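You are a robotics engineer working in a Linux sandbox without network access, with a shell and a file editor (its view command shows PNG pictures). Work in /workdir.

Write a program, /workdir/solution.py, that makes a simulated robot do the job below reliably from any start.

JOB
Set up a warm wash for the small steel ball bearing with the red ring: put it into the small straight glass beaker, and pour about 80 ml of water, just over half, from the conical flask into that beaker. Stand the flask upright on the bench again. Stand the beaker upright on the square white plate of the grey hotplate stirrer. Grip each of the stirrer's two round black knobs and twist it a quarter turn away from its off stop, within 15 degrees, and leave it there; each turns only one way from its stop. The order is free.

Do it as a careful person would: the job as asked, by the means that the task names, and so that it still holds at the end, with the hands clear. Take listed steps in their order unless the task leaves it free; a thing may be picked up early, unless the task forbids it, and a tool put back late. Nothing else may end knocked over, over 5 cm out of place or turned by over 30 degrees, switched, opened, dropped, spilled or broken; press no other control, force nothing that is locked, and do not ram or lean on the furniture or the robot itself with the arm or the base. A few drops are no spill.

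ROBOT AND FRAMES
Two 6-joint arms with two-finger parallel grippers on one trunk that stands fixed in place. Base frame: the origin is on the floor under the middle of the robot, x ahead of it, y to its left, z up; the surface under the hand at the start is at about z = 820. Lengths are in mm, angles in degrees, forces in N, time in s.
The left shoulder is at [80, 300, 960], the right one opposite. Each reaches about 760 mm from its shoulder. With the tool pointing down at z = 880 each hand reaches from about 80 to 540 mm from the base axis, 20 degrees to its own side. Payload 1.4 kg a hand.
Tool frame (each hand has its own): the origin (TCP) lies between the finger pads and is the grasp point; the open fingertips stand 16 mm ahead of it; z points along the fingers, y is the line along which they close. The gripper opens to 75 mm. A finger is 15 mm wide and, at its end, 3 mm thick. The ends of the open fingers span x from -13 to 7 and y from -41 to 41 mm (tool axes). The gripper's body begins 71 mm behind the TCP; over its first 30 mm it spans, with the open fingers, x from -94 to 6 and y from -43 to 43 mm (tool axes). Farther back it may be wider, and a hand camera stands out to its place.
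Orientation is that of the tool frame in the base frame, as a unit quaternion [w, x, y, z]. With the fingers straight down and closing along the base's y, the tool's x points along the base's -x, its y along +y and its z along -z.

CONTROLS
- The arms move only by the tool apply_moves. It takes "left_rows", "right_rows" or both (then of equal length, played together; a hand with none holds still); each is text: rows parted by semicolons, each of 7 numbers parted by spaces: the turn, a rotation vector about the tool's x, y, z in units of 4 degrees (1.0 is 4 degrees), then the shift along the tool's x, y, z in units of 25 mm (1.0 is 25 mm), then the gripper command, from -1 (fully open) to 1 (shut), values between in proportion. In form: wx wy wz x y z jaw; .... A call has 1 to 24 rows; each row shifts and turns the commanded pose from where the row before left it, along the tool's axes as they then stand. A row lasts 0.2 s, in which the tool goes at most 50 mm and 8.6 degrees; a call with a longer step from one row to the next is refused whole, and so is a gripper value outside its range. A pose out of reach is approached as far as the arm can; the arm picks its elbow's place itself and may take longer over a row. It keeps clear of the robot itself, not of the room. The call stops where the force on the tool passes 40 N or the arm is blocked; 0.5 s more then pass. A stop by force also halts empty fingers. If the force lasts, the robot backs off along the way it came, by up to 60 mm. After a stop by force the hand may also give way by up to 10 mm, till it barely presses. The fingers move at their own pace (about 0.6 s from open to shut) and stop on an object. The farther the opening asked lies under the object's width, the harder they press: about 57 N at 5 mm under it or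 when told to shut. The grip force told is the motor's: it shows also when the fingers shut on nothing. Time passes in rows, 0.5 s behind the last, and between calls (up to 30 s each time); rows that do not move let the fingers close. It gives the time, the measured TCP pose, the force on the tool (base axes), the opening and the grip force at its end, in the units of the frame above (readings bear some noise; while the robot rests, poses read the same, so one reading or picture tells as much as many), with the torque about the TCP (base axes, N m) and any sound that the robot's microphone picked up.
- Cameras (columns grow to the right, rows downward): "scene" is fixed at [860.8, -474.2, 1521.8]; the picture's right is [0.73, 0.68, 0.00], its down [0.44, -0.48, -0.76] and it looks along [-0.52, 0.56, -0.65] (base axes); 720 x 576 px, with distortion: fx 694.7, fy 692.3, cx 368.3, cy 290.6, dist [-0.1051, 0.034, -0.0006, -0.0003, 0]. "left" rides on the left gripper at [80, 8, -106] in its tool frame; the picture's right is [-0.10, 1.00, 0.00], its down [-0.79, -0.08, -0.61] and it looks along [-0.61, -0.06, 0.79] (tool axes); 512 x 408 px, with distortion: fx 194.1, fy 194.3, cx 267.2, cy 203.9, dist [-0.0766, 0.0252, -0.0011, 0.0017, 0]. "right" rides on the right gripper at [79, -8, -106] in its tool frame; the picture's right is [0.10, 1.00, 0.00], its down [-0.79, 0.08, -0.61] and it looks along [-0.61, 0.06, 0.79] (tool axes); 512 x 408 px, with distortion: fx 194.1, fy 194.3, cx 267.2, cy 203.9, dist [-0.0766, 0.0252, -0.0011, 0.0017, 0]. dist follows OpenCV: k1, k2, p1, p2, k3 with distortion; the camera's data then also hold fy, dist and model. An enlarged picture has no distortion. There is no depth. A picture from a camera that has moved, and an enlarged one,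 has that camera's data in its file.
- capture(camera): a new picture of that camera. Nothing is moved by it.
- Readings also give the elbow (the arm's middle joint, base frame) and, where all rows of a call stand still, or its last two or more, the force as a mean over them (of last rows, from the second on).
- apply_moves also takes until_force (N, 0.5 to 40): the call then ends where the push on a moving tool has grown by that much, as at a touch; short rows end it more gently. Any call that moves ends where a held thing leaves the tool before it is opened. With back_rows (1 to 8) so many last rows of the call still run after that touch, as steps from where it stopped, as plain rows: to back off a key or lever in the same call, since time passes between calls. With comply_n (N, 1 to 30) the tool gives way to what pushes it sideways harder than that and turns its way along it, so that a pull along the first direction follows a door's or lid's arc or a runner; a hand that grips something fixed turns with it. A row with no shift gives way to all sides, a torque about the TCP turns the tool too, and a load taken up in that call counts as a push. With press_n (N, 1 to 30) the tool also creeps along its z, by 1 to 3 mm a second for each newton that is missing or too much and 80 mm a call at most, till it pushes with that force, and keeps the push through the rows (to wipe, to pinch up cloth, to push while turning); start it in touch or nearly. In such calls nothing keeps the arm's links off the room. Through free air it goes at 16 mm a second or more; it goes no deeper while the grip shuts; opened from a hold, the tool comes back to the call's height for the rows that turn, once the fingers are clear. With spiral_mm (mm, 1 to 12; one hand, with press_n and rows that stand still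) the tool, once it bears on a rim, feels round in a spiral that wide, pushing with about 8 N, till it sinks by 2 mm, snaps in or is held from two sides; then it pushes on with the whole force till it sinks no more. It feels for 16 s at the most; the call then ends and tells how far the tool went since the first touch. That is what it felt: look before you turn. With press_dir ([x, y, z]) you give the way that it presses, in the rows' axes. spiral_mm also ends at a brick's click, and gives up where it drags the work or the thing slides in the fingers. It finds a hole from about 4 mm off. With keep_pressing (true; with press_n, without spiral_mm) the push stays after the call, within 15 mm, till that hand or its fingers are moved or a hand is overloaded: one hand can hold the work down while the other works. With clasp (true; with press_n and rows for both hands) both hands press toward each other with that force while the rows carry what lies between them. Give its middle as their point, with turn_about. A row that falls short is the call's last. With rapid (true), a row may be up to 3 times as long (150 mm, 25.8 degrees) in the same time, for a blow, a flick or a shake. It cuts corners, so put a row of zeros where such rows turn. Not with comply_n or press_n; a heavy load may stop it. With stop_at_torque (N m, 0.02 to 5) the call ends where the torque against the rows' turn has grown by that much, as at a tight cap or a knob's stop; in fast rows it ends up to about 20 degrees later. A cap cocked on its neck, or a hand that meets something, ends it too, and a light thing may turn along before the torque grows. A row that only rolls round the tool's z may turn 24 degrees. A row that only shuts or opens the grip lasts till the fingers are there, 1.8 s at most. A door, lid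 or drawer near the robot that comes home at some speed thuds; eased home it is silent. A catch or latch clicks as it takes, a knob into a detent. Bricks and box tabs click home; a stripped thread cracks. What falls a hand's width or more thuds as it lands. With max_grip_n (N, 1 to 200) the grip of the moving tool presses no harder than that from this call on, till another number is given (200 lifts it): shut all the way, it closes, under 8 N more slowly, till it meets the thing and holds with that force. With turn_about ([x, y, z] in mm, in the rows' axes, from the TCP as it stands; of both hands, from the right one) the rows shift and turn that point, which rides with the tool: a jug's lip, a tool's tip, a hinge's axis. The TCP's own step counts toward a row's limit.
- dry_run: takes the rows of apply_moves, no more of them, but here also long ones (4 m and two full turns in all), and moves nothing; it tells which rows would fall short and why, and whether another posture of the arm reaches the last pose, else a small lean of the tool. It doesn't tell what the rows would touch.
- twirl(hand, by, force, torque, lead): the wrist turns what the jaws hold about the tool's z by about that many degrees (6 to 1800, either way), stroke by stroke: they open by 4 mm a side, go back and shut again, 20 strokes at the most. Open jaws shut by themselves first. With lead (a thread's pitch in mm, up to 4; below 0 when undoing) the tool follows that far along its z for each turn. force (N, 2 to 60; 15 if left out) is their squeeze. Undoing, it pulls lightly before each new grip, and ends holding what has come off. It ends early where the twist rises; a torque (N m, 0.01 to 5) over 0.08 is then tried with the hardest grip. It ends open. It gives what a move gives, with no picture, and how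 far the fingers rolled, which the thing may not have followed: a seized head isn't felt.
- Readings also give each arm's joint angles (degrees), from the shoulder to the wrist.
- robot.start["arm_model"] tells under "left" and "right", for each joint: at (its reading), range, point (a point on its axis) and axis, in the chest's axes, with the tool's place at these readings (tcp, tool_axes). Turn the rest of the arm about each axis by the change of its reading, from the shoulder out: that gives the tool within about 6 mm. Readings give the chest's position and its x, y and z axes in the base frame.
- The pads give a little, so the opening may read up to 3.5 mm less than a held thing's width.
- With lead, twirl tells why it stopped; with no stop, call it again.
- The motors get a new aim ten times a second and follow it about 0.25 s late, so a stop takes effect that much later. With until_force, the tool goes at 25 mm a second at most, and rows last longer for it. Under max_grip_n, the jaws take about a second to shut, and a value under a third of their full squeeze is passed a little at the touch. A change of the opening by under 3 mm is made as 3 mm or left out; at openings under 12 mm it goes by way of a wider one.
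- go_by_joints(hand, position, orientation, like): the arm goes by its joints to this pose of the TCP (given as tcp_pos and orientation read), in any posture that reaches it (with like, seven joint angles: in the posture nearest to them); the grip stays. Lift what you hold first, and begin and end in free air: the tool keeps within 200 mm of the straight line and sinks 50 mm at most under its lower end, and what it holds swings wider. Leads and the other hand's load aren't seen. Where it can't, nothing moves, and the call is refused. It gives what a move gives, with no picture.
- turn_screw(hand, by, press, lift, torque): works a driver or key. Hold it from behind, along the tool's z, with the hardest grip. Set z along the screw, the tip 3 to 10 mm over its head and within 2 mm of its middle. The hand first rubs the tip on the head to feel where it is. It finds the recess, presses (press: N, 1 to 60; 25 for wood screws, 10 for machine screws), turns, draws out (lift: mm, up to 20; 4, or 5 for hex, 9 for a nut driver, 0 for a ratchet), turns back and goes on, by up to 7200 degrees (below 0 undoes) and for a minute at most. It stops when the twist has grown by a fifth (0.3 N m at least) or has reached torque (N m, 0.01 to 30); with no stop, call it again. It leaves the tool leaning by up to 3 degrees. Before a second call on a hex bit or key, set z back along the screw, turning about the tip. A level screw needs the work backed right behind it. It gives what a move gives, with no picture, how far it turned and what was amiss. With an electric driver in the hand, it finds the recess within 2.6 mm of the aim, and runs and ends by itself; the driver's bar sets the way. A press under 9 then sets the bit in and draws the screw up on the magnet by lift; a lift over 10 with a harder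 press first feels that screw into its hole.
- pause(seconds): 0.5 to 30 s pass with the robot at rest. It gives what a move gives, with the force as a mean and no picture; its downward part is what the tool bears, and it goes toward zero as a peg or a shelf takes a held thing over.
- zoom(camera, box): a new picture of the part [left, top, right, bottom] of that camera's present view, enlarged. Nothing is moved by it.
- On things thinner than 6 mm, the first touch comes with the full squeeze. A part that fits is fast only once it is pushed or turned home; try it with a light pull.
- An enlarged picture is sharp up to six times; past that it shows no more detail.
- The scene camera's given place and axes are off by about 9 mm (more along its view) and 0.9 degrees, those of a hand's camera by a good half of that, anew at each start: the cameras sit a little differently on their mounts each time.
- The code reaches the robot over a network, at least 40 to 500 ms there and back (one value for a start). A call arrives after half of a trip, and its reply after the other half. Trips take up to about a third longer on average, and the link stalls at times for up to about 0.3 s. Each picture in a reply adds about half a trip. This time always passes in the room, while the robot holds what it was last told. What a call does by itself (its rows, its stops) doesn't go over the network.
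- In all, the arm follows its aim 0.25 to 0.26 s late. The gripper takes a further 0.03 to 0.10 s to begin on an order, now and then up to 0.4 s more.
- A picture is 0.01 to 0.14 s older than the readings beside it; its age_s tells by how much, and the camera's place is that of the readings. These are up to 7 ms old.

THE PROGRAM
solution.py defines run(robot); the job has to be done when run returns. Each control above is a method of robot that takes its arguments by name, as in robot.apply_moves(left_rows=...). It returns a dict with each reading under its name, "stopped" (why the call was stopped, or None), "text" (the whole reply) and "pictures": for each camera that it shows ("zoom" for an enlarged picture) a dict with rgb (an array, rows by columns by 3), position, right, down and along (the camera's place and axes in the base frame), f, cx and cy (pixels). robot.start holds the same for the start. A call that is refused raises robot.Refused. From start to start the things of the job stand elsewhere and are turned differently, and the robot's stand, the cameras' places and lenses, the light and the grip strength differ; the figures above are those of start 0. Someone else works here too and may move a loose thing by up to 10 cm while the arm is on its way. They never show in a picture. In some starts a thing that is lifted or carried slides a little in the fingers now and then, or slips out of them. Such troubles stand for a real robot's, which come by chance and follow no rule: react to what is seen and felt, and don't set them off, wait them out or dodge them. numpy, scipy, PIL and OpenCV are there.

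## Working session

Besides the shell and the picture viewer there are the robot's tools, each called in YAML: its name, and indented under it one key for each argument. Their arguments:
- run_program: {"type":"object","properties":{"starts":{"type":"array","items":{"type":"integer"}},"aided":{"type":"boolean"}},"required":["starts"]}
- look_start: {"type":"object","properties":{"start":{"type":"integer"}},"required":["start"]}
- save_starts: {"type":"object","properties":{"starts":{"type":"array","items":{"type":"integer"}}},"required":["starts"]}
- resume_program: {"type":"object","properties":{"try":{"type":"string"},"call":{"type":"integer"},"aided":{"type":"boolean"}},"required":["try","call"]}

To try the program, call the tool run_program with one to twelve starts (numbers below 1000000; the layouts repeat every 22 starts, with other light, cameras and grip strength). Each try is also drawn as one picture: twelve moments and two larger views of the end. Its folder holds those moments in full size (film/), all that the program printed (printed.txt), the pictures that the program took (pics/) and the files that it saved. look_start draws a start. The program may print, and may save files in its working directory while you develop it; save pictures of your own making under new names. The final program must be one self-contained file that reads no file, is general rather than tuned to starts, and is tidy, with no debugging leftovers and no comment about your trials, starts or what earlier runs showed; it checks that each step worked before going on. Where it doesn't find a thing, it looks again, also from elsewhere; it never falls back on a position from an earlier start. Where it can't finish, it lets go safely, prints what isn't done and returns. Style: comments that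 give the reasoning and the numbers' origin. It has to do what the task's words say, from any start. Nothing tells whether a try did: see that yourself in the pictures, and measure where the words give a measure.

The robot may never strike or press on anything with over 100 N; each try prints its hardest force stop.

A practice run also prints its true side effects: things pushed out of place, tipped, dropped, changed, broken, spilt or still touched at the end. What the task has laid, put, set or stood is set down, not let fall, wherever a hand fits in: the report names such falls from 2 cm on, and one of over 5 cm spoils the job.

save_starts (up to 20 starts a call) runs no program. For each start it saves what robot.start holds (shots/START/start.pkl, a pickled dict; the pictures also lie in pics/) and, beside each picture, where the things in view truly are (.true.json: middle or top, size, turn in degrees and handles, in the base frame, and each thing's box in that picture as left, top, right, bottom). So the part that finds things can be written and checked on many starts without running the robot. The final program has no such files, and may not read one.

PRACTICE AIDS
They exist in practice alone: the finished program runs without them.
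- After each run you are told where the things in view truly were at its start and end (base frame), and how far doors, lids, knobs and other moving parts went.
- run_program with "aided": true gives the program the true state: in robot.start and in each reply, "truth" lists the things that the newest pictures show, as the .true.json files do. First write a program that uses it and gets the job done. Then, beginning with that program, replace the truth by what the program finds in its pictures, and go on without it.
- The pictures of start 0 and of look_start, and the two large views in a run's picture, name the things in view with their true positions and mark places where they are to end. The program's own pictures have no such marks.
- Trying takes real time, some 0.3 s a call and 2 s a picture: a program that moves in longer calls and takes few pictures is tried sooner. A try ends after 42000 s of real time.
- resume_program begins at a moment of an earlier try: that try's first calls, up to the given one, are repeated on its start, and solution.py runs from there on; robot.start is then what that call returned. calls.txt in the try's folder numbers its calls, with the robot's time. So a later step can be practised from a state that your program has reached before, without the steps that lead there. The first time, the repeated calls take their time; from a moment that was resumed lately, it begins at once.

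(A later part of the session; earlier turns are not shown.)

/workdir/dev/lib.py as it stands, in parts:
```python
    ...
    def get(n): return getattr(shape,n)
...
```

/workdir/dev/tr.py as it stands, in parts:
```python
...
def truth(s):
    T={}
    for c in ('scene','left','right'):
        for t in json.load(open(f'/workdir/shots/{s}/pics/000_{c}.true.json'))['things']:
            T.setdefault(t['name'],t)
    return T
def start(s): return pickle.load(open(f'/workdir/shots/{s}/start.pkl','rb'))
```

```bash
cd /workdir && cat dev/src/40_survey.py dev/lib.py dev/t10.py dev/base.py dev/cam.py dev/tr.py dev/mont.py
```

```text
# ---------------------------------------------------------------- where everything truly is

class Survey:
    """One least-squares estimate of the cameras' mounts, the arms' errors and the things' places.

    The hands lie up to 6 degrees from where they are read, which is 5 cm at the far side of
    the bench. Each sighting of a thing of known size ties a camera to that thing; together they
    give an offset for each joint, the error of the TCP at its first place and the mounts.
    """

    def __init__(self, first_poses):
        self.values, self.priors, self.sightings = {}, {}, []
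        self.first = {side: joints(side, T) for side, T in first_poses.items()}
        for side in SIDES:  # the sigmas follow the robot's data sheet
            self.add(side, np.zeros(9), [0.6, 0.6, 0.8, 3.5, 3.5, 3.5, 4, 4, 4])
            self.add(side + " camera", np.zeros(6), [0.4, 0.4, 0.4, 4, 4, 5])
        self.add("scene camera", np.zeros(6), [0.8, 0.8, 0.8, 8, 8, 14])
        self.add("bench", [820.0], [2.0])

    def add(self, key, value, sigma):
        self.values[key] = np.array(value, float)
        self.priors[key] = (np.array(value, float), np.array(sigma, float))

    def error(self, side, q):
        """What turns the tool's pose as read at the angles q into the true one."""
        v = self.values[side]
        offsets = np.r_[v[0], np.cumsum(v[1:4]), v[4:6]]
        first = links(side, self.first[side] + offsets)[0] - links(side, self.first[side])[0]
        return shift(v[6:] - first[:3, 3]) @ links(side, q + offsets)[0] @ inv(links(side, q)[0])

    def true_pose(self, side, read):
        return self.error(side, joints(side, read)) @ read

    def read_angles(self, side, true):
        v = self.values[side]
        offsets = np.r_[v[0], np.cumsum(v[1:4]), v[4:6]]
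        first = links(side, self.first[side] + offsets)[0] - links(side, self.first[side])[0]
        return joints(side, shift(first[:3, 3] - v[6:]) @ true) - offsets

    def camera(self, picture):
        T = picture.read_pose @ twist(self.values[picture.camera + " camera"])
        return self.error(picture.camera, picture.angles) @ T if picture.camera in SIDES else T

    def place(self, key):
        x, y, z, yaw = self.values[key]
        return pose(rot([0, 0, yaw]), [x, y, z + self.values["bench"][0]])

    def note(self, match, key, tilt, depth):
        """Add a sighting. Beside the edges' noise it errs by tilt and by a share of its distance."""
        eye = inv(match.T)[:3, 3]
        spread = np.diag(np.square([tilt] * 3 + [0.3 if key is None else 0.6 + 0.003 * norm(eye)] * 3))
        spread[3:, 3:] += np.outer(eye, eye) * depth ** 2
        weight = np.linalg.solve(np.eye(6) + match.weight @ spread, match.weight)
        values, vectors = np.linalg.eigh((weight + weight.T) / 2)
        p = match.picture
        view = SimpleNamespace(camera=p.camera, read_pose=p.read_pose, angles=p.angles, tool=p.tool)
        self.sightings.append((view, key, inv(match.T), (vectors * np.sqrt(np.maximum(values, 0))).T))

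    def misfit(self, sighting):
        view, key, seen, weight = sighting  # no key: the hand's own fingers were seen
        thing = self.place(key) if key else self.error(view.camera, view.angles) @ view.tool
        return weight @ untwist(seen @ inv(self.camera(view)) @ thing)

    def solve(self, rounds=2):
        """Gauss-Newton steps, in which a sighting that fits badly counts for less."""
        ends = np.cumsum([len(v) for v in self.values.values()])
        columns = {key: np.arange(end - len(v), end) for (key, v), end in zip(self.values.items(), ends)}
        mean, sigma = (np.concatenate(part) for part in zip(*self.priors.values()))
        for _ in range(rounds):
            H = np.diag(sigma ** -2)
            g = (np.concatenate(list(self.values.values())) - mean) / sigma ** 2
            for sighting in self.sightings:
                camera, miss = sighting[0].camera, self.misfit(sighting)
                J = np.zeros((6, len(g)))
                for key in {camera, camera + " camera", "bench", sighting[1]} & set(self.values):
                    for i, column in enumerate(columns[key]):
                        self.values[key][i] += 0.01
                        J[:, column] = (self.misfit(sighting) - miss) / 0.01
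                        self.values[key][i] -= 0.01
                trust = min(1.0, 4.0 / max(norm(miss), 1e-6))
                H += trust * J.T @ J
                g += trust * J.T @ miss
            step = np.linalg.solve(H, g)
            for key, value in self.values.items():
                value -= step[columns[key]]

import glob,pickle,json,sys,os
for _f in sorted(glob.glob('/workdir/dev/src/*.py')): exec(compile(open(_f).read(),_f,'exec'))
from mont import mont
import tr
np.set_printoptions(precision=2,suppress=True,linewidth=170)
def draw(p,shape,T,im=None,col=(0,0,255),k=1):
    if im is None: im=cv2.resize(p.rgb[...,::-1],None,fx=k,fy=k,interpolation=cv2.INTER_CUBIC)
    uv=trace(p,shape.outline(inv(T)[:3,3]),T)[0]
    for u in uv: cv2.circle(im,tuple((((u+.5)*k-.5)*16).astype(int).tolist()),12,col,-1,cv2.LINE_AA,4)
    return im
def tune(shape,names,items,freedom,its=6,step=0.3):
    """items: list of [picture,T]; joint fit of shape params by marginalising poses"""
    R=Match.REACH; nud=np.array([twist(0.01*e) for e in np.eye(6)])
    def get(n): return getattr(shape,n)
    for it in range(its):
        H=np.eye(len(names))*1e-2; g=np.zeros(len(names)); sc=[];rms=[]
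        for item in items:
            p,T=item; m=Match(p,shape,T,freedom); sc.append(m.score); T=m.T; eye=inv(T)[:3,3]
            o=shape.outline(eye); uv,n,w=trace(p,o,T)
            f=np.maximum(np.einsum('nkc,nc->nk',sample(p.edges(shape.red),uv[:,None]+R[:,None]*n[:,None]),w),0)
            pull=f**2*np.exp(-.5*(R/(3 if it<2 else 1.5))**2); miss=pull@R/(pull.sum(1)+1e-6); tw=np.minimum(pull.max(1),.5)
            J=np.einsum('jnc,nc->nj',trace(p,o,T@nud)[0]-uv,n)/.01; K=[]
            for nm in names:
                v=get(nm); setattr(shape,nm,v+1e-3); getattr(shape,'update',lambda:0)(); o2=shape.outline(eye); setattr(shape,nm,v); getattr(shape,'update',lambda:0)()
                K.append(((trace(p,o2,T)[0]-uv)*n).sum(1)/1e-3 if len(o2)==len(o) else np.zeros(len(o)))
            K=np.array(K).T; A=np.linalg.inv(J.T@(J*tw[:,None])+np.diag(1/np.square(freedom)))
            W=np.diag(tw)-(J*tw[:,None])@A@(J*tw[:,None]).T; H+=K.T@W@K; g+=K.T@W@miss; rms.append(np.sqrt((tw*miss**2).sum()/tw.sum()))
        d=1.4*np.linalg.solve(H,g)
        for nm,x in zip(names,d): setattr(shape,nm,get(nm)+x)
        getattr(shape,'update',lambda:0)()
        if it in (0,its-2,its-1): print(round(np.mean(sc),3),round(np.mean(rms),3),{n:round(float(get(n)),2) for n in names})
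def fk(am,q):
    T=np.eye(4)
    for j in (0,1,3,4,5,6):
        T=T@turn_about(np.array(am['point'][j]),unit(am['axis'][j])*(q[j]-am['at'][j]))
    return shift([0,0,960])@T@pose(np.array(am['tool_axes']).T,am['tcp'])
NM={Bearing:'bearing',Beaker:'water beaker',Flask:'conical flask',Jug:'measuring jug'}
def tpose(T,sh):
    if sh is Stirrer: return shift(np.array(T['plate']['top'])-[0,0,100])
    c=T[NM[sh]]['centre']; return shift([c[0],c[1],820])
def misses(p,shape,T,wd):
    R=Match.REACH; o=shape.outline(inv(T)[:3,3]); uv,n,w=trace(p,o,T)
    f=np.maximum(np.einsum('nkc,nc->nk',sample(p.edges(shape.red),uv[:,None]+R[:,None]*n[:,None]),w),0)
    pull=f**3*np.exp(-.5*(R/wd)**2); return o,uv,n,pull@R/(pull.sum(1)+1e-6),np.minimum(pull.max(1),.5)
def tune2(params,groups,widths):
    """groups: [W (world in camera), [(picture,shape,pose in world)]]"""
    nud=np.array([twist(0.01*e) for e in np.eye(6)])
    for wd in widths:
        H=np.eye(len(params))*1; g=np.zeros(len(params)); st={}; back=[]
        for G in groups:
            Js=[];Ks=[];ms=[];ts=[]
            for p,sh,P in G[1]:
                T=G[0]@P; o,uv,n,miss,tw=misses(p,sh,T,wd); K=np.zeros((len(o),len(params)))
                for k,(c,nm) in enumerate(params):
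                    v=getattr(c,nm); setattr(c,nm,v+1e-3); o2=sh.outline(inv(T)[:3,3]); setattr(c,nm,v)
                    K[:,k]=((trace(p,o2,T)[0]-uv)*n).sum(1)/1e-3
                Js.append(np.einsum('jnc,nc->nj',trace(p,o,nud@T)[0]-uv,n)/.01); Ks.append(K); ms.append(miss); ts.append(tw); st.setdefault(sh.name,[]).append([tw.mean()*2,np.sqrt((tw*miss**2).sum()/(tw.sum()+1e-9))])
            J,K,miss,tw=map(np.concatenate,(Js,Ks,ms,ts)); Jw=J*tw[:,None]; A=np.linalg.inv(J.T@Jw+1e-3*np.eye(6)); B=Jw.T@K
            H+=K.T@(K*tw[:,None])-B.T@A@B; g+=K.T@(tw*miss)-B.T@A@(Jw.T@miss); back.append((A@Jw.T@miss,A@B))
        d=np.linalg.solve(H,g)
        for G,(a,b) in zip(groups,back): G[0]=twist(1.3*(a-b@d))@G[0]
        for (c,nm),x in zip(params,d): setattr(c,nm,getattr(c,nm)+1.3*x)
    print({k:np.mean(v,0).round(2).tolist() for k,v in st.items()}); print(' '.join(f'{c.__name__[:2]}.{nm}={getattr(c,nm):.2f}' for c,nm in params))
def rays(p,uv):
    K=np.array([[p.f[0],0,p.centre[0]],[0,p.f[1],p.centre[1]],[0,0,1]])
    n=cv2.undistortPointsIter(np.asarray(uv,float).reshape(-1,1,2),K,p.dist,None,None,(3,30,1e-6)).reshape(-1,2)
    return unit(np.c_[n,np.ones(len(n))])
def manhattan(pics,R):
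    N=[];L=[]
    for p in pics:
        s=cv2.createLineSegmentDetector().detect(p.grey.astype(np.uint8))[0].reshape(-1,4); l=norm(s[:,:2]-s[:,2:],axis=1); s=s[l>18]; l=l[l>18]
        a,b=rays(p,s[:,:2]),rays(p,s[:,2:]); m=(a+b); m=m[:,:2]/m[:,2:]
        k=~((m[:,1]>-0.2)&(abs(m[:,0])<0.36+np.minimum(0.45,(m[:,1]+0.2))))
        N.append(unit(np.cross(a,b))[k]); L.append(l[k])
    N=np.vstack(N);L=np.concatenate(L)
    for w in (3,2,1.5,1,.7,.5,.4,.4,.4):
        n=N@R.T; ax=abs(n).argmin(1); e=np.degrees(n[np.arange(len(n)),ax]); J=np.cross(n,np.eye(3)[ax]); wt=np.minimum(L,120)**2*np.exp(-.5*(e/w)**2)*(np.sort(abs(n),1)[:,1]>0.05)/50**2/.3**2
        H=J.T@(J*wt[:,None])+np.eye(3)*.1; R=rot(-np.linalg.solve(H,J.T@(wt*e)))@R
    return R,H
from lib import *
import time
rng=np.random.default_rng(0)
T=pose(attitude(20,35,50),[450,-100,950]); print(abs(links('right',joints('right',T))[0]-T).max(),joints('right',T))
def find(p,S):
    T0=inv(p.pose)@S; d=unit(apply(T0,[-70,0,80])); a=unit(np.cross(d,[0,1,0])); b=np.cross(d,a); st=np.degrees(5/p.f[0])
    pans=np.array([twist(np.r_[a*u+b*v,0,0,0]) for u,v in grid(span(10,st),span(10,st))])
    rest=np.array([twist(np.r_[d*r,d*s]) for r,s in grid(span(6,3),span(30,15))])
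    return search(p,Stirrer,(pans[:,None]@rest@T0).reshape(-1,4,4),Stirrer.freedom,blur=3,keep=8)[0]
sets=[]
log,T,am=pickle.load(open('../runs/004_start8/log.pkl','rb')); l5=pickle.load(open('../runs/005_start8/log.pkl','rb'))[0]
sets.append(([dict(l,pic=l['zoom'],tag='fing') for l in (l5[0],l5[6])]+[dict(l,pic=l['zoom'],tag='cal') for l in log[1:]],T))
for s in (0,13,16):
    log,T,am=pickle.load(open(f'../runs/006_start{s}/log.pkl','rb')); sets.append(([l for l in log if l['side']!='scene'],T))
for log,T in sets:
    for l in log:
        p=Picture(l['pic'],l['side'],l['T'])
        if l['tag']=='fing':
            C=inv(p.pose)@l['T']; G=grid(span(15,1),span(15,1),span(18,3)); Q=np.tile(C,(len(G),1,1)); Q[:,:3,3]+=G
            l['m']=search(p,Fingers,Q,Fingers.freedom,blur=2.5,keep=3)[0]
        else: l['m']=find(p,tpose(T,Stirrer))
    print([round(float(l['m'].score),2) for l in log])
for ez,hf in ((100,88.7),(98.5,88.7),(97,88.7),(95.5,88.7),(97,89.5),(97,88)):
  Stirrer.edge_z=ez; Stirrer.half=hf; print(ez,hf)
  for log,T in sets:
    S=Survey({l['side']:l['T'] for l in log if l['tag']=='fing'}); tp=tpose(T,Stirrer)[:3,3]; S.add('st',[tp[0]+10,tp[1]-10,0,0],[50,50,.01,5])
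    for l in log:
        m=l['m']
        if l['tag']=='fing': S.note(m,None,.3,.003)
        else: S.note(Match(m.picture,Stirrer,m.T,Stirrer.freedom,5),'st',.4,.005)
    t=time.time(); S.solve(6); print('  ',S.place('st')[:3,3]-tp,S.values['st'][3].round(2),np.mean([norm(S.misfit(s)) for s in S.sightings]).round(2),S.values['left'].round(1),S.values['right'].round(1),round(time.time()-t,1))
import numpy as np, cv2, pickle
from scipy.spatial.transform import Rotation as Rot
BENCH=820.0
UP=np.array([0,0,1.0])
def unit(v):
    v=np.asarray(v,float); return v/np.linalg.norm(v,axis=-1,keepdims=True)
def rot(v): return Rot.from_rotvec(np.asarray(v,float),degrees=True).as_matrix()
def rotvec(R): return Rot.from_matrix(R).as_rotvec(degrees=True)
def pose(R,p):
    T=np.eye(4); T[:3,:3]=R; T[:3,3]=p; return T
def inv(T): return pose(T[:3,:3].T,-T[:3,:3].T@T[:3,3])
def apply(T,P): return np.asarray(P,float)@T[:3,:3].T+T[:3,3]
def attitude(yaw,pitch,roll=0.0):
    level=np.array([[0,0,1.0],[0,1,0],[-1,0,0]])
    return rot([0,0,yaw])@rot([0,pitch,0])@level@rot([0,0,roll])
def between(A,B,s):
    return pose(A[:3,:3]@rot(s*rotvec(A[:3,:3].T@B[:3,:3])),A[:3,3]+s*(B[:3,3]-A[:3,3]))
def ik(side,T):
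    b=np.array([60,300 if side=='left' else -300,960.0]); x,y,z=T[:3,:3].T
    W=T[:3,3]-166.3*z-44*x; psi=np.arctan2(W[1]-b[1],W[0]-b[0])
    u=np.array([np.cos(psi),np.sin(psi),0]); n=np.array([-u[1],u[0],0])
    d=unit(z-n*(z@n)); q5=np.degrees(np.arcsin(z@n)); a5=np.cross(d,n)
    q6=np.degrees(np.arctan2(np.cross(a5,-x)@z,a5@-x))
    P=W-74*d-b; r=P@u-20; h=P[2]; D=np.hypot(r,h); L1,L2=264,252.2
    if D>L1+L2: return None
    inner=np.degrees(np.arccos((L1*L1+L2*L2-D*D)/(2*L1*L2)))
    up=np.degrees(np.arctan2(h,r)+np.arccos((L1*L1+D*D-L2*L2)/(2*L1*D)))
    fore=up-(180-inner)
    return np.array([np.degrees(psi),90-up,193.8-inner,fore-13.8-np.degrees(np.arctan2(d[2],d@u)),q5,q6])
def feasible(side,T):
    q=ik(side,T)
    return q is not None and -85<q[1]<115 and 22<q[2]<172 and abs(q[3])<85 and abs(q[4])<80 and abs(q[5])<116
class Arm:
    def __init__(s,robot,side):
        s.robot=robot; s.side=side; s.jaw=-1.0; s.read(robot.start)
        if s.grip>3: s.jaw=1.0
    def read(s,r):
        q=r[s.side+'_orientation']; s.T=pose(Rot.from_quat([q[1],q[2],q[3],q[0]]).as_matrix(),r[s.side+'_tcp_pos'])
        s.width=r[s.side+'_width']; s.grip=r[s.side+'_finger_force']; s.force=np.array(r[s.side+'_wrist_force']); s.q=r[s.side+'_joint angles']; s.last=r; s.torque=r[s.side+'_torque']
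    def play(s,poses,**kw):
        rows=[];A=s.T
        for B in poses:
            D=inv(A)@B; rows.append(' '.join('%.5f'%v for v in [*(rotvec(D[:3,:3])/4),*(D[:3,3]/25),s.jaw])); A=B
        for i in range(0,len(rows),24):
            r=s.robot.apply_moves(**{s.side+'_rows':';'.join(rows[i:i+24])},**kw); s.read(r)
            if r['stopped']: print('STOP',r['stopped']); return r['stopped']
    def move(s,*Ts,mm=30,deg=6,**kw):
        P=[];A=s.T
        for B in Ts:
            n=max(1,int(np.ceil(max(np.linalg.norm(B[:3,3]-A[:3,3])/mm,np.linalg.norm(rotvec(A[:3,:3].T@B[:3,:3]))/deg))))
            P+=[between(A,B,(k+1)/n) for k in range(n)]; A=B
        bad=[k for k,T in enumerate(P) if not feasible(s.side,T)]
        if bad: print('infeasible',s.side,bad,len(P),ik(s.side,P[bad[len(bad)//2]]))
        return s.play(P,**kw)
    def err(s,T): return np.r_[s.T[:3,3]-T[:3,3],rotvec(s.T[:3,:3]@T[:3,:3].T)].round(1)
    def setjaw(s,w,**kw):
        s.jaw=float(np.clip(1-2*w/75,-1,1)); return s.play([s.T],**kw)
def truth(r): return {t['name']:t for t in r['truth']}
from base import *
class View:
    def __init__(s,p):
        s.rgb=p['rgb']; R=np.array([p['right'],p['down'],p['along']]).T
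        U,_,Vt=np.linalg.svd(R); s.T=pose(U@Vt,p['position'])
        s.f=np.array([p['f'],p.get('fy',p['f'])]); s.c=np.array([p['cx'],p['cy']]); s.dist=np.array(p.get('dist',np.zeros(5)),float)
    def proj(s,P,T=None):
        q=apply(inv(s.T if T is None else T),P); z=np.maximum(q[...,2],1e-3); x,y=q[...,0]/z,q[...,1]/z
        k1,k2,p1,p2,k3=s.dist; r=x*x+y*y; k=1+r*(k1+r*(k2+r*k3))
        return np.stack([x*k+2*p1*x*y+p2*(r+2*x*x),y*k+p1*(r+2*y*y)+2*p2*x*y],-1)*s.f+s.c
    def rays(s,uv):
        K=np.array([[s.f[0],0,s.c[0]],[0,s.f[1],s.c[1]],[0,0,1]])
        n=cv2.undistortPointsIter(np.asarray(uv,float).reshape(-1,1,2),K,s.dist,None,None,(3,30,1e-6)).reshape(-1,2)
        return unit(np.c_[n,np.ones(len(n))])
import json,pickle,glob,numpy as np
def truth(s):
    T={}
    for c in ('scene','left','right'):
        for t in json.load(open(f'/workdir/shots/{s}/pics/000_{c}.true.json'))['things']:
            T.setdefault(t['name'],t)
    return T
def start(s): return pickle.load(open(f'/workdir/shots/{s}/start.pkl','rb'))
import cv2, numpy as np, sys
def mont(ims, cols, out, labels=None, scale=1):
    ims=[cv2.resize(i,None,fx=scale,fy=scale,interpolation=cv2.INTER_AREA if scale<1 else cv2.INTER_CUBIC) if scale!=1 else i.copy() for i in ims]
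    h=max(i.shape[0] for i in ims); w=max(i.shape[1] for i in ims)
    rows=(len(ims)+cols-1)//cols
    M=np.zeros((rows*h,cols*w,3),np.uint8)
    for k,i in enumerate(ims):
        if i.ndim==2: i=cv2.cvtColor(i,cv2.COLOR_GRAY2BGR)
        if labels is not None: cv2.putText(i,str(labels[k]),(4,16),0,0.55,(0,255,255),1,cv2.LINE_AA)
        M[k//cols*h:k//cols*h+i.shape[0],k%cols*w:k%cols*w+i.shape[1]]=i
    cv2.imwrite(out,M)
```

View /workdir/start0/pics/000_scene.png

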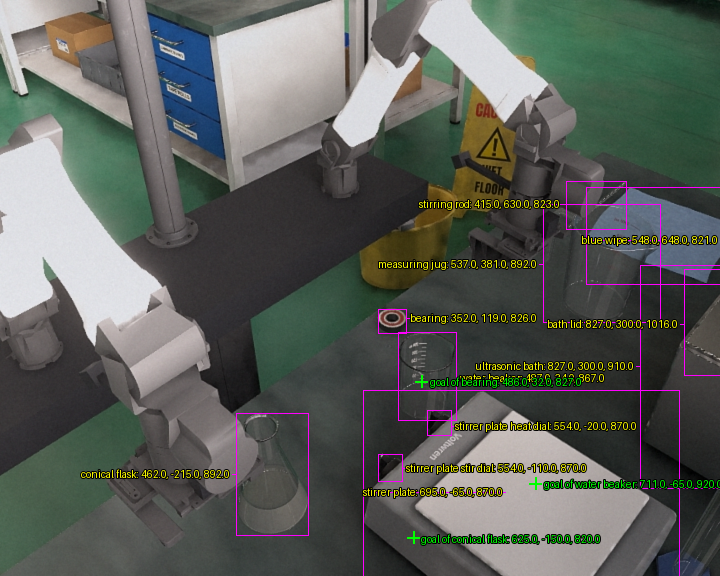

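```bash
cd /workdir && python3 -c "
import json
d=json.load(open('shots/0/pics/000_scene.true.json'))
for t in d['things']: print(t)
print({k:v for k,v in d.items() if k!='things'})
"; ls runs/006_start0 runs/006_start0/pics | head -40; cat runs/006_start0/calls.txt | head -20; cat runs/006_start0/printed.txt | tail -20; cat dev/e4.py; python3 -c "
import pickle
s=pickle.load(open('/workdir/shots/0/start.pkl','rb')); print(s.keys()); print(s['text'][:1500]); print(s['arm_model']['left'])"
```

```text
{'name': 'bearing', 'centre': [352.0, 119.0, 826.0], 'size': [42.0, 42.0, 12.0], 'yaw': 116.0, 'tilt': 0, 'foot_top_z': [820.0, 832.0], 'box': [378, 309, 406, 333]}
{'name': 'water beaker', 'centre': [487.0, 34.0, 867.0], 'size': [75.0, 71.0, 95.0], 'yaw': -121.0, 'tilt': 0, 'foot_top_z': [820.0, 915.0], 'box': [398, 332, 456, 420]}
{'name': 'conical flask', 'centre': [462.0, -215.0, 892.0], 'size': [84.0, 84.0, 145.0], 'yaw': -38.0, 'tilt': 0, 'foot_top_z': [820.0, 965.0], 'box': [236, 413, 308, 535]}
{'name': 'wet bench top', 'top': [625.0, -150.0, 820.0], 'size': [1940.0, 580.0], 'yaw': -90.0}
{'name': 'plate', 'top': [711.0, -65.0, 920.0], 'size': [132.0, 132.0], 'yaw': -90.0}
{'name': 'stirrer plate heat dial', 'centre': [554.0, -20.0, 870.0], 'handles': [[555.0, -20.0, 869.0]], 'moves': 'turns', 'axis': [-0.99, 0.0, 0.15], 'pivot': [565.0, -20.0, 868.0], 'now': 270.0, 'shut_open': [270.0, 0.0], 'box': [427, 410, 451, 435]}
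{'name': 'stirrer plate stir dial', 'centre': [554.0, -110.0, 870.0], 'handles': [[555.0, -110.0, 869.0]], 'moves': 'turns', 'axis': [0.99, 0.0, -0.15], 'pivot': [565.0, -110.0, 868.0], 'now': 0.0, 'shut_open': [0.0, 180.0], 'box': [378, 454, 402, 481]}
{'name': 'measuring jug', 'centre': [537.0, 381.0, 892.0], 'size': [173.0, 120.0, 145.0], 'yaw': 180.0, 'tilt': 0, 'foot_top_z': [820.0, 965.0], 'handles': [[456.0, 381.0, 900.0]], 'box': [543, 204, 660, 322]}
{'name': 'ultrasonic bath timer knob', 'centre': [731.0, 266.0, 852.0], 'handles': [[729.0, 266.0, 852.0]], 'moves': 'turns', 'axis': [1.0, 0.0, 0.0], 'pivot': [739.0, 266.0, 852.0], 'now': 0.0, 'shut_open': [0.0, 270.0]}
{'name': 'stirring rod', 'centre': [415.0, 630.0, 823.0], 'size': [250.0, 7.0, 7.0], 'yaw': -90.0, 'tilt': 0, 'foot_top_z': [820.0, 827.0], 'box': [566, 181, 626, 229]}
{'name': 'stirrer plate', 'centre': [695.0, -65.0, 870.0], 'size': [200.0, 271.0, 100.0], 'yaw': -90.0, 'tilt': 0, 'foot_top_z': [820.0, 920.0], 'box': [363, 390, 679, 594]}
{'name': 'blue wipe', 'centre': [548.0, 648.0, 821.0], 'corners': [[454.0, 529.0, 821.0], [670.0, 555.0, 821.0], [646.0, 773.0, 821.0], [430.0, 748.0, 821.0]], 'top_z': 823.0, 'own_corners': [[646.0, 773.0, 821.0], [430.0, 748.0, 821.0], [454.0, 529.0, 821.0], [670.0, 555.0, 821.0]], 'lies_open': 1.0, 'box': [586, 187, 739, 284]}
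{'name': 'ultrasonic bath', 'centre': [827.0, 300.0, 910.0], 'size': [270.0, 176.0, 180.0], 'yaw': -90.0, 'tilt': 0, 'foot_top_z': [820.0, 1000.0], 'box': [640, 265, 743, 488]}
{'name': 'bath lid', 'centre': [827.0, 300.0, 1016.0], 'size': [262.0, 168.0, 31.0], 'yaw': -90.0, 'tilt': 0, 'foot_top_z': [1000.0, 1031.0], 'handles': [[827.0, 300.0, 1026.0]], 'box': [684, 269, 743, 375]}
{'time_s': 0.0}
runs/006_start0:
calls.txt
film
film.png
log.pkl
pics
printed.txt
solution.py

runs/006_start0/pics:
000_left.json
000_left.png
000_right.json
000_right.png
000_scene.json
000_scene.png
001_zoom.json
001_zoom.png
003_zoom.json
003_zoom.png
006_scene.json
006_scene.png
007_zoom.json
007_zoom.png
008_zoom.json
008_zoom.png
009_zoom.json
009_zoom.png
010_zoom.json
010_zoom.png
011_zoom.json
011_zoom.png
013_zoom.json
013_zoom.png
017_zoom.json
017_zoom.png
020_zoom.json
020_zoom.png
023_zoom.json
023_zoom.png
1 0.1 s zoom
2 2.7 s apply_moves
3 2.9 s zoom
4 5.5 s apply_moves
5 5.7 s capture
6 5.9 s zoom
7 6.2 s zoom
8 6.5 s zoom
9 6.8 s zoom
10 7.0 s zoom
11 10.0 s apply_moves
12 10.2 s zoom
13 13.2 s apply_moves
14 16.3 s apply_moves
15 16.5 s zoom
16 19.3 s apply_moves
17 19.5 s zoom
18 24.4 s apply_moves
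19 24.6 s zoom
20 28.4 s apply_moves
def run(robot):
    L,R=Arm(robot,'left'),Arm(robot,'right'); T=truth(robot.start); P=np.array(T['plate']['top']); log=[]
    def shot(a,box,tag):
        z=robot.zoom(camera=a.side,box=box)['pictures']['zoom'] if box else robot.capture(camera=a.side)['pictures'][a.side]
        log.append(dict(side=a.side,T=a.T,q=a.q,pic=z,tag=tag,w=a.width))
    for a in (L,R):
        shot(a,[187,140,347,268],'fing'); sg=1 if a is L else -1
        a.move(pose(attitude(0,87),a.T[:3,3]+[0,0,110]),pose(attitude(0,60),[270,sg*320,1040]))
    p=robot.capture(camera='scene')['pictures']['scene']; log.append(dict(side='scene',tag='full',pic=p)); v=View(p)
    for n,c,r in [('stirrer',P+[-30,0,-30],150),('beaker',T['water beaker']['centre'],85),('flask',T['conical flask']['centre'],100),('bearing',T['bearing']['centre'],60),('jug',T['measuring jug']['centre'],120)]:
        u=v.proj(c); h=r*v.f[0]/apply(inv(v.T),c)[2]; b=np.r_[u-[1.25*h,h],u+[1.25*h,h]].clip(0,[720,576,720,576]).astype(int).tolist()
        if b[2]-b[0]>30 and b[3]-b[1]>30: log.append(dict(side='scene',tag=n,pic=robot.zoom(camera='scene',box=b)['pictures']['zoom'],box=b))
    for a in (L,R):
        sg=1 if a is L else -1
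        K=P+[-85,0,-25]; b=np.degrees(np.arctan2(K[1]-sg*300,K[0]-60))
        for yaw,pitch,roll,dist in [(0,55,0,330),(0,55,60,320),(0,55,-60,320),(-30,50,0,320),(25,50,0,320),(0,38,0,390),(0,65,0,290)]:
            A=attitude(b+yaw,pitch,roll); G=pose(A,K-A@([80,0,-106]+dist*unit([-.2,0,1])))
            if not feasible(a.side,G): continue
            a.move(G); shot(a,[136,0,396,208],'cal')
        a.move(pose(attitude(0,60),[270,sg*320,1040]))
    pickle.dump((log,T,robot.start['arm_model']),open('log.pkl','wb'))
dict_keys(['stopped', 'text', 't', 'left_tcp_pos', 'left_orientation', 'left_wrist_force', 'left_torque', 'left_width', 'left_finger_force', 'left_joint angles', 'left_elbow', 'right_tcp_pos', 'right_orientation', 'right_wrist_force', 'right_torque', 'right_width', 'right_finger_force', 'right_joint angles', 'right_elbow', 'chest position', 'chest axes', 'pictures', 'arm_model'])
t: 0.0
left_tcp_pos: [398.8, 299.2, 887.3]
left_orientation: [0.004, 0.005, 1.0, 0.003]
left_wrist_force: [-0.7, 0.3, 0.4]
left_torque: [-0.02, -0.02, 0.02]
left_width: 74.9
left_finger_force: 0.0
left_joint angles: [0.3, 26.5, 0.0, 93.0, 60.0, 90.3, -0.3]
left_elbow: [197.9, 299.2, 1196.1]
right_tcp_pos: [398.4, -300.7, 885.4]
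right_orientation: [0.003, -0.001, 1.0, 0.003]
right_wrist_force: [0.2, -0.4, 0.7]
right_torque: [0.04, 0.02, 0.01]
right_width: 74.9
right_finger_force: 0.0
right_joint angles: [-0.2, 26.6, 0.0, 93.2, 59.8, 89.7, -0.3]
right_elbow: [198.1, -300.8, 1196.1]
chest position: [0.0, -0.0, 960.0]
chest axes: [[1.0, 0.0, 0.0], [0.0, 1.0, 0.0], [0.0, 0.0, 1.0]]
{'at': [0.29, 26.52, 0.0, 92.96, 60.02, 90.27, -0.27], 'range': [[-148.0, 173.0], [-88.0, 118.0], [0.0, 0.0], [2.0, 175.0], [-88.0, 88.0], [2.0, 178.0], [-118.0, 118.0]], 'point': [[60.0, 300.0, -40.9], [80.0, 299.9, 0.0], [80.0, 299.9, 0.0], [197.9, 299.3, 236.2], [440.7, 298.0, 167.9], [480.8, 297.9, 94.2], [441.6, 298.2, 58.6]], 'axis': [[0.0, 0.0, -1.0], [0.0051, 1.0, 0.0], [0.0, 0.0, 0.0], [0.0051, 1.0, 0.0], [0.0051, 1.0, 0.0], [1.0, -0.0051, 0.0087], [-0.0087, -0.0047, 1.0]], 'slides': [False, False, False, False, False, False, False], 'tcp': [398.8, 299.3, -72.8], 'tool_axes': [[-0.9999, 0.0098, -0.0087], [0.0097, 0.9999, 0.0047], [0.0087, 0.0047, -1.0]]}
```

```bash
cd /workdir/dev && python3 -c "
import tr
for s in range(22):
    T=tr.truth(s); st=tr.start(s)
    g=lambda n:T[n]['centre'][:2] if n in T else None
    print(s,'plate',T['plate']['top'][:2],'beaker',g('water beaker'),T['water beaker'].get('turn'),'flask',g('conical flask'),'bear',g('bearing'),'jug',g('measuring jug'),st['left_tcp_pos'][0])
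"
```

```text
0 plate [711.0, -65.0] beaker [487.0, 34.0] None flask [462.0, -215.0] bear [352.0, 119.0] jug [537.0, 381.0] 398.8
1 plate [711.0, -65.0] beaker [457.0, 105.0] None flask [501.0, -284.0] bear [462.0, -63.0] jug [535.0, 380.0] 398.6
2 plate [711.0, -15.0] beaker [369.0, 182.0] None flask [562.0, -294.0] bear [493.0, 54.0] jug [535.0, 430.0] 398.1
3 plate [711.0, -15.0] beaker [580.0, 148.0] None flask [436.0, -196.0] bear [344.0, 31.0] jug [535.0, 430.0] 397.0
4 plate [711.0, 35.0] beaker [517.0, 208.0] None flask [501.0, -329.0] bear [425.0, 132.0] jug [535.0, 480.0] 396.6
5 plate [761.0, -15.0] beaker [413.0, 84.0] None flask [451.0, -122.0] bear [489.0, 1.0] jug [585.0, 430.0] 395.8
6 plate [761.0, 185.0] beaker [401.0, 267.0] None flask [463.0, -181.0] bear [493.0, 264.0] jug [585.0, 630.0] 305.7
7 plate [711.0, -65.0] beaker [424.0, 212.0] None flask [495.0, -192.0] bear [471.0, 45.0] jug [535.0, 380.0] 395.2
8 plate [711.0, -65.0] beaker [435.0, 140.0] None flask [470.0, -372.0] bear [437.0, 36.0] jug [535.0, 380.0] 400.2
9 plate [711.0, -15.0] beaker [482.0, 172.0] None flask [477.0, -216.0] bear [442.0, 85.0] jug [535.0, 430.0] 396.9
10 plate [761.0, -15.0] beaker [445.0, 178.0] None flask [533.0, -105.0] bear [455.0, -8.0] jug [585.0, 430.0] 397.4
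11 plate [711.0, -65.0] beaker [533.0, 139.0] None flask [439.0, -356.0] bear [457.0, -101.0] jug [535.0, 380.0] 396.5
12 plate [761.0, -15.0] beaker [406.0, 155.0] None flask [584.0, -218.0] bear [402.0, 31.0] jug [585.0, 430.0] 395.3
13 plate [711.0, -115.0] beaker [599.0, 56.0] None flask [553.0, -414.0] bear [468.0, -98.0] jug [535.0, 330.0] 308.0
14 plate [761.0, -65.0] beaker [542.0, 146.0] None flask [487.0, -368.0] bear [415.0, 164.0] jug [585.0, 380.0] 397.4
15 plate [761.0, -15.0] beaker [585.0, 187.0] None flask [604.0, -190.0] bear [548.0, -16.0] jug [585.0, 430.0] 398.0
16 plate [711.0, -65.0] beaker [434.0, 247.0] None flask [411.0, -275.0] bear [467.0, 99.0] jug [535.0, 380.0] 304.5
17 plate [761.0, -15.0] beaker [483.0, 177.0] None flask [437.0, -167.0] bear [485.0, 4.0] jug [585.0, 430.0] 396.5
18 plate [761.0, -15.0] beaker [401.0, 194.0] None flask [516.0, -239.0] bear [411.0, 55.0] jug [585.0, 430.0] 398.2
19 plate [711.0, -65.0] beaker [445.0, 258.0] None flask [481.0, -208.0] bear [492.0, 61.0] jug [535.0, 380.0] 305.7
20 plate [711.0, -65.0] beaker [415.0, 245.0] None flask [433.0, -208.0] bear [506.0, 6.0] jug [535.0, 380.0] 304.9
21 plate [711.0, -65.0] beaker [411.0, 118.0] None flask [520.0, -346.0] bear [392.0, -20.0] jug [535.0, 380.0] 397.4
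```

```bash
cd /workdir/dev && cat t4.py && python3 - <<'E'
import pickle
log,T,am=pickle.load(open('../runs/006_start0/log.pkl','rb'))
for l in log: print(l['side'],l['tag'],l['pic']['rgb'].shape,l.get('box'),round(l['pic']['f'],1),round(l['pic']['cx'],1),round(l['pic']['cy'],1),[round(x,3) for x in l['pic']['along']])
print(log[0]['pic'].keys())
E
```

```text
from lib import *
import time
NM={Bearing:'bearing',Beaker:'water beaker',Flask:'conical flask',Jug:'measuring jug'}
out={}
for s in range(40):
    T=tr.truth(s); p=Picture(tr.start(s)['pictures']['scene']); t=time.time(); o=f'{s:2d}'; out[s]={}
    for sh in (Stirrer,Bearing,Beaker,Flask,Jug):
        G=grid(np.arange(300,860,4.),np.arange(-600,700,4.),[820]) 
        P=np.tile(np.eye(4),(len(G),1,1)); P[:,:3,3]=G
        ms=search(p,sh,inv(p.pose)@P,[.5,.5,5,20,20,3],blur=1.2,keep=6); m=ms[0]
        c=np.array(T['plate']['top'] if sh is Stirrer else T[NM[sh]]['centre'])
        other=[x.score for x in ms if norm(x.pose[:2,3]-m.pose[:2,3])>25]
        e=m.pose[:2,3]-c[:2]
        o+=f' | {e[0]:4.0f},{e[1]:4.0f} {m.score:.2f} {max(other+[0]):.2f}'; out[s][sh.name]=m.T
    print(o,round(time.time()-t,1),flush=True)
pickle.dump(out,open('scenefit.pkl','wb'))
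left fing (410, 512, 3) None 608.2 257.3 204.0 [np.float64(0.617), np.float64(-0.062), np.float64(-0.784)]
right fing (410, 512, 3) None 608.2 257.3 204.0 [np.float64(0.616), np.float64(0.065), np.float64(-0.785)]
scene full (576, 720, 3) None 694.7 368.3 290.6 [np.float64(-0.517), np.float64(0.557), np.float64(-0.65)]
scene stirrer (579, 720, 3) [327, 340, 684, 576] 1351.0 81.6 -25.6 [np.float64(-0.517), np.float64(0.557), np.float64(-0.65)]
scene beaker (579, 720, 3) [341, 294, 505, 425] 3025.5 119.4 -14.5 [np.float64(-0.517), np.float64(0.557), np.float64(-0.65)]
scene flask (579, 720, 3) [149, 360, 377, 543] 2117.3 688.6 -212.6 [np.float64(-0.517), np.float64(0.557), np.float64(-0.65)]
scene bearing (579, 720, 3) [339, 264, 438, 344] 4998.1 214.3 192.4 [np.float64(-0.517), np.float64(0.557), np.float64(-0.65)]
scene jug (579, 720, 3) [494, 164, 692, 323] 2427.5 -440.9 458.3 [np.float64(-0.517), np.float64(0.557), np.float64(-0.65)]
left cal (410, 512, 3) None 361.3 260.0 401.3 [np.float64(0.813), np.float64(-0.583), np.float64(-0.004)]
right cal (410, 512, 3) None 361.3 260.0 401.3 [np.float64(0.861), np.float64(0.416), np.float64(-0.292)]
right cal (410, 512, 3) None 361.3 260.0 401.3 [np.float64(0.871), np.float64(-0.168), np.float64(-0.462)]
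right cal (410, 512, 3) None 361.3 260.0 401.3 [np.float64(0.406), np.float64(0.768), np.float64(-0.495)]
right cal (410, 512, 3) None 361.3 260.0 401.3 [np.float64(0.98), np.float64(-0.053), np.float64(-0.19)]
right cal (410, 512, 3) None 361.3 260.0 401.3 [np.float64(0.619), np.float64(0.754), np.float64(-0.22)]
right cal (410, 512, 3) None 361.3 260.0 401.3 [np.float64(0.893), np.float64(0.449), np.float64(-0.016)]
dict_keys(['position', 'right', 'down', 'along', 'f', 'cx', 'cy', 'age_s', 'rgb'])
```

View /workdir/runs/006_start13/pics/006_scene.png

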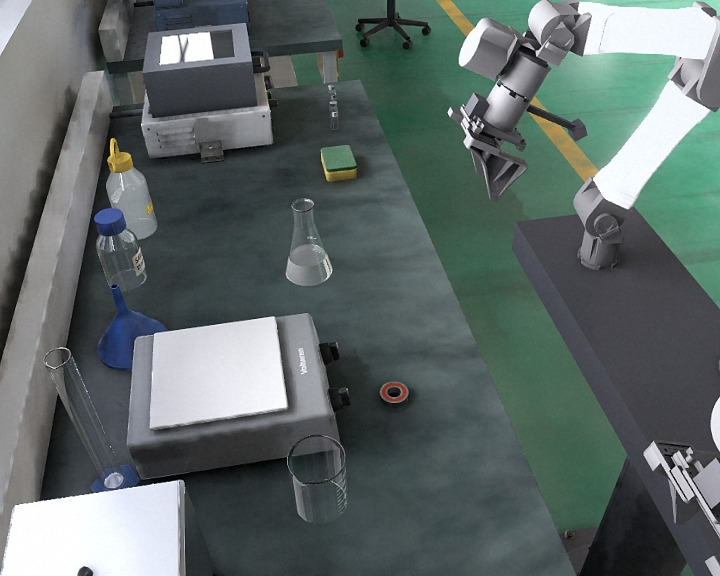

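```bash
cd /workdir/dev && python3 - <<'E'
import tr,numpy as np
D={}
for s in range(40):
    T=tr.truth(s); P=np.array(T['plate']['top'])
    for n,t in T.items():
        if 'centre' in t: D.setdefault(n,[]).append(np.r_[t['centre'],np.array(t['centre'])[:2]-P[:2],t.get('size',[0,0,0])])
for n,v in D.items():
    v=np.array(v); print(f'{n:28s}',len(v),'x',v[:,0].min(),v[:,0].max(),'y',v[:,1].min(),v[:,1].max(),'rel',v[:,3].min(),v[:,3].max(),v[:,4].min(),v[:,4].max(),v[0,5:])
for s in range(40):
    p=tr.start(s)['pictures']['scene']; print(s,np.round(p['position']),np.round(p['along'],2),round(p['f']),end=' | ' if s%2==0 else '\n')
E
```

```text
bearing                      40 x 344.0 548.0 y -101.0 264.0 rel -367.0 -205.0 -36.0 229.0 [42. 42. 12.]
water beaker                 40 x 369.0 599.0 y 34.0 267.0 rel -360.0 -112.0 82.0 323.0 [75. 71. 95.]
conical flask                40 x 411.0 604.0 y -414.0 -105.0 rel -324.0 -149.0 -366.0 -90.0 [ 84.  84. 145.]
stirrer plate heat dial      40 x 554.0 604.0 y -70.0 230.0 rel -157.0 -157.0 45.0 45.0 [0. 0. 0.]
stirrer plate stir dial      40 x 554.0 604.0 y -160.0 140.0 rel -157.0 -157.0 -45.0 -45.0 [0. 0. 0.]
measuring jug                40 x 535.0 585.0 y 330.0 630.0 rel -176.0 -174.0 445.0 446.0 [173. 120. 145.]
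ultrasonic bath timer knob   31 x 731.0 781.0 y 216.0 366.0 rel 20.0 20.0 331.0 331.0 [0. 0. 0.]
stirring rod                 36 x 415.0 465.0 y 580.0 730.0 rel -296.0 -296.0 695.0 695.0 [250.   7.   7.]
stirrer plate                20 x 695.0 745.0 y -115.0 35.0 rel -16.0 -16.0 0.0 0.0 [200. 271. 100.]
blue wipe                    28 x 548.0 598.0 y 598.0 698.0 rel -163.0 -163.0 713.0 713.0 [0. 0. 0.]
ultrasonic bath              19 x 827.0 827.0 y 300.0 400.0 rel 116.0 116.0 365.0 365.0 [270. 176. 180.]
bath lid                     17 x 827.0 827.0 y 300.0 350.0 rel 116.0 116.0 365.0 365.0 [262. 168.  31.]
ultrasonic bath power button 15 x 737.0 787.0 y 205.0 255.0 rel 26.0 26.0 270.0 270.0 [0. 0. 0.]
sponge                       33 x 445.0 495.0 y -700.0 -450.0 rel -266.0 -266.0 -635.0 -635.0 [0. 0. 0.]
sample vial S1               1 x 475.0 475.0 y -640.0 -640.0 rel -286.0 -286.0 -825.0 -825.0 [18. 17. 68.]
wet bench top drawer         2 x 516.0 516.0 y -600.0 -600.0 rel -245.0 -245.0 -785.0 -785.0 [0. 0. 0.]
sample vial S2               1 x 465.0 465.0 y -730.0 -730.0 rel -296.0 -296.0 -915.0 -915.0 [18. 17. 68.]
wet bench isolator           2 x 307.0 307.0 y 670.0 670.0 rel -404.0 -404.0 785.0 785.0 [0. 0. 0.]
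funnel                       2 x 855.0 855.0 y -250.0 -250.0 rel 144.0 144.0 -185.0 -185.0 [135. 115. 125.]
lab bottle                   2 x 875.0 875.0 y -410.0 -410.0 rel 164.0 164.0 -345.0 -345.0 [ 70.  70. 136.]
cap                          2 x 875.0 875.0 y -410.0 -410.0 rel 164.0 164.0 -345.0 -345.0 [47. 47. 26.]
0 [ 861. -474. 1522.] [-0.52  0.56 -0.65] 695 | 1 [ 774.  613. 1403.] [-0.34 -0.78 -0.52] 638
2 [ 756. -931. 1716.] [-0.23  0.75 -0.62] 705 | 3 [ 962. -102. 1613.] [-0.61  0.1  -0.78] 536
4 [ 628.  529. 1602.] [-0.23 -0.64 -0.74] 577 | 5 [ 541.  734. 1890.] [-0.06 -0.65 -0.75] 705
6 [ 976.  216. 1707.] [-0.51 -0.15 -0.84] 511 | 7 [ 887. -920. 1604.] [-0.36  0.78 -0.51] 705
8 [ 443. -545. 1703.] [-0.01  0.5  -0.86] 574 | 9 [ 813.  350. 1646.] [-0.45 -0.4  -0.8 ] 583
10 [1015.  711. 1775.] [-0.47 -0.58 -0.66] 705 | 11 [ 754.  584. 1501.] [-0.34 -0.73 -0.59] 666
12 [ 831.  340. 1674.] [-0.43 -0.37 -0.82] 575 | 13 [ 614.  560. 1608.] [-0.15 -0.74 -0.66] 702
14 [ 875.  424. 1606.] [-0.49 -0.49 -0.72] 645 | 15 [ 654.  584. 1550.] [-0.15 -0.7  -0.69] 668
16 [ 773.  652. 1452.] [-0.34 -0.76 -0.55] 664 | 17 [ 776.  638. 1952.] [-0.26 -0.55 -0.8 ] 705
18 [ 932. -499. 1513.] [-0.49  0.63 -0.6 ] 705 | 19 [ 907.  329. 1652.] [-0.56 -0.33 -0.76] 588
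20 [ 678.  628. 1536.] [-0.2  -0.73 -0.65] 639 | 21 [ 848.  579. 1927.] [-0.38 -0.51 -0.77] 705
22 [ 785.  537. 1514.] [-0.37 -0.71 -0.6 ] 705 | 23 [ 624.  416. 1671.] [-0.24 -0.56 -0.79] 683
24 [ 787. -952. 1671.] [-0.26  0.77 -0.58] 705 | 25 [ 329.  485. 1645.] [ 0.1  -0.63 -0.77] 610
26 [ 620. -742. 1437.] [-0.23  0.8  -0.55] 628 | 27 [ 712.  523. 1570.] [-0.3  -0.65 -0.7 ] 639
28 [ 935. -427. 1629.] [-0.46  0.58 -0.67] 705 | 29 [ 944. -687. 1839.] [-0.43  0.58 -0.69] 705
30 [ 707. -493. 1702.] [-0.35  0.46 -0.81] 625 | 31 [ 893.  251. 1647.] [-0.53 -0.28 -0.8 ] 538
32 [ 883.  333. 1650.] [-0.49 -0.35 -0.8 ] 563 | 33 [ 820. -914. 1784.] [-0.33  0.68 -0.66] 705
34 [1041.  611. 1841.] [-0.49 -0.49 -0.72] 705 | 35 [ 350.  978. 1625.] [ 0.1  -0.87 -0.48] 705
36 [ 396. -580. 1692.] [ 0.07  0.54 -0.84] 567 | 37 [ 457.  815. 1822.] [ 0.05 -0.71 -0.71] 705
38 [ 664.  600. 1577.] [-0.22 -0.69 -0.69] 610 | 39 [ 718.  660. 1442.] [-0.22 -0.82 -0.53] 705
```

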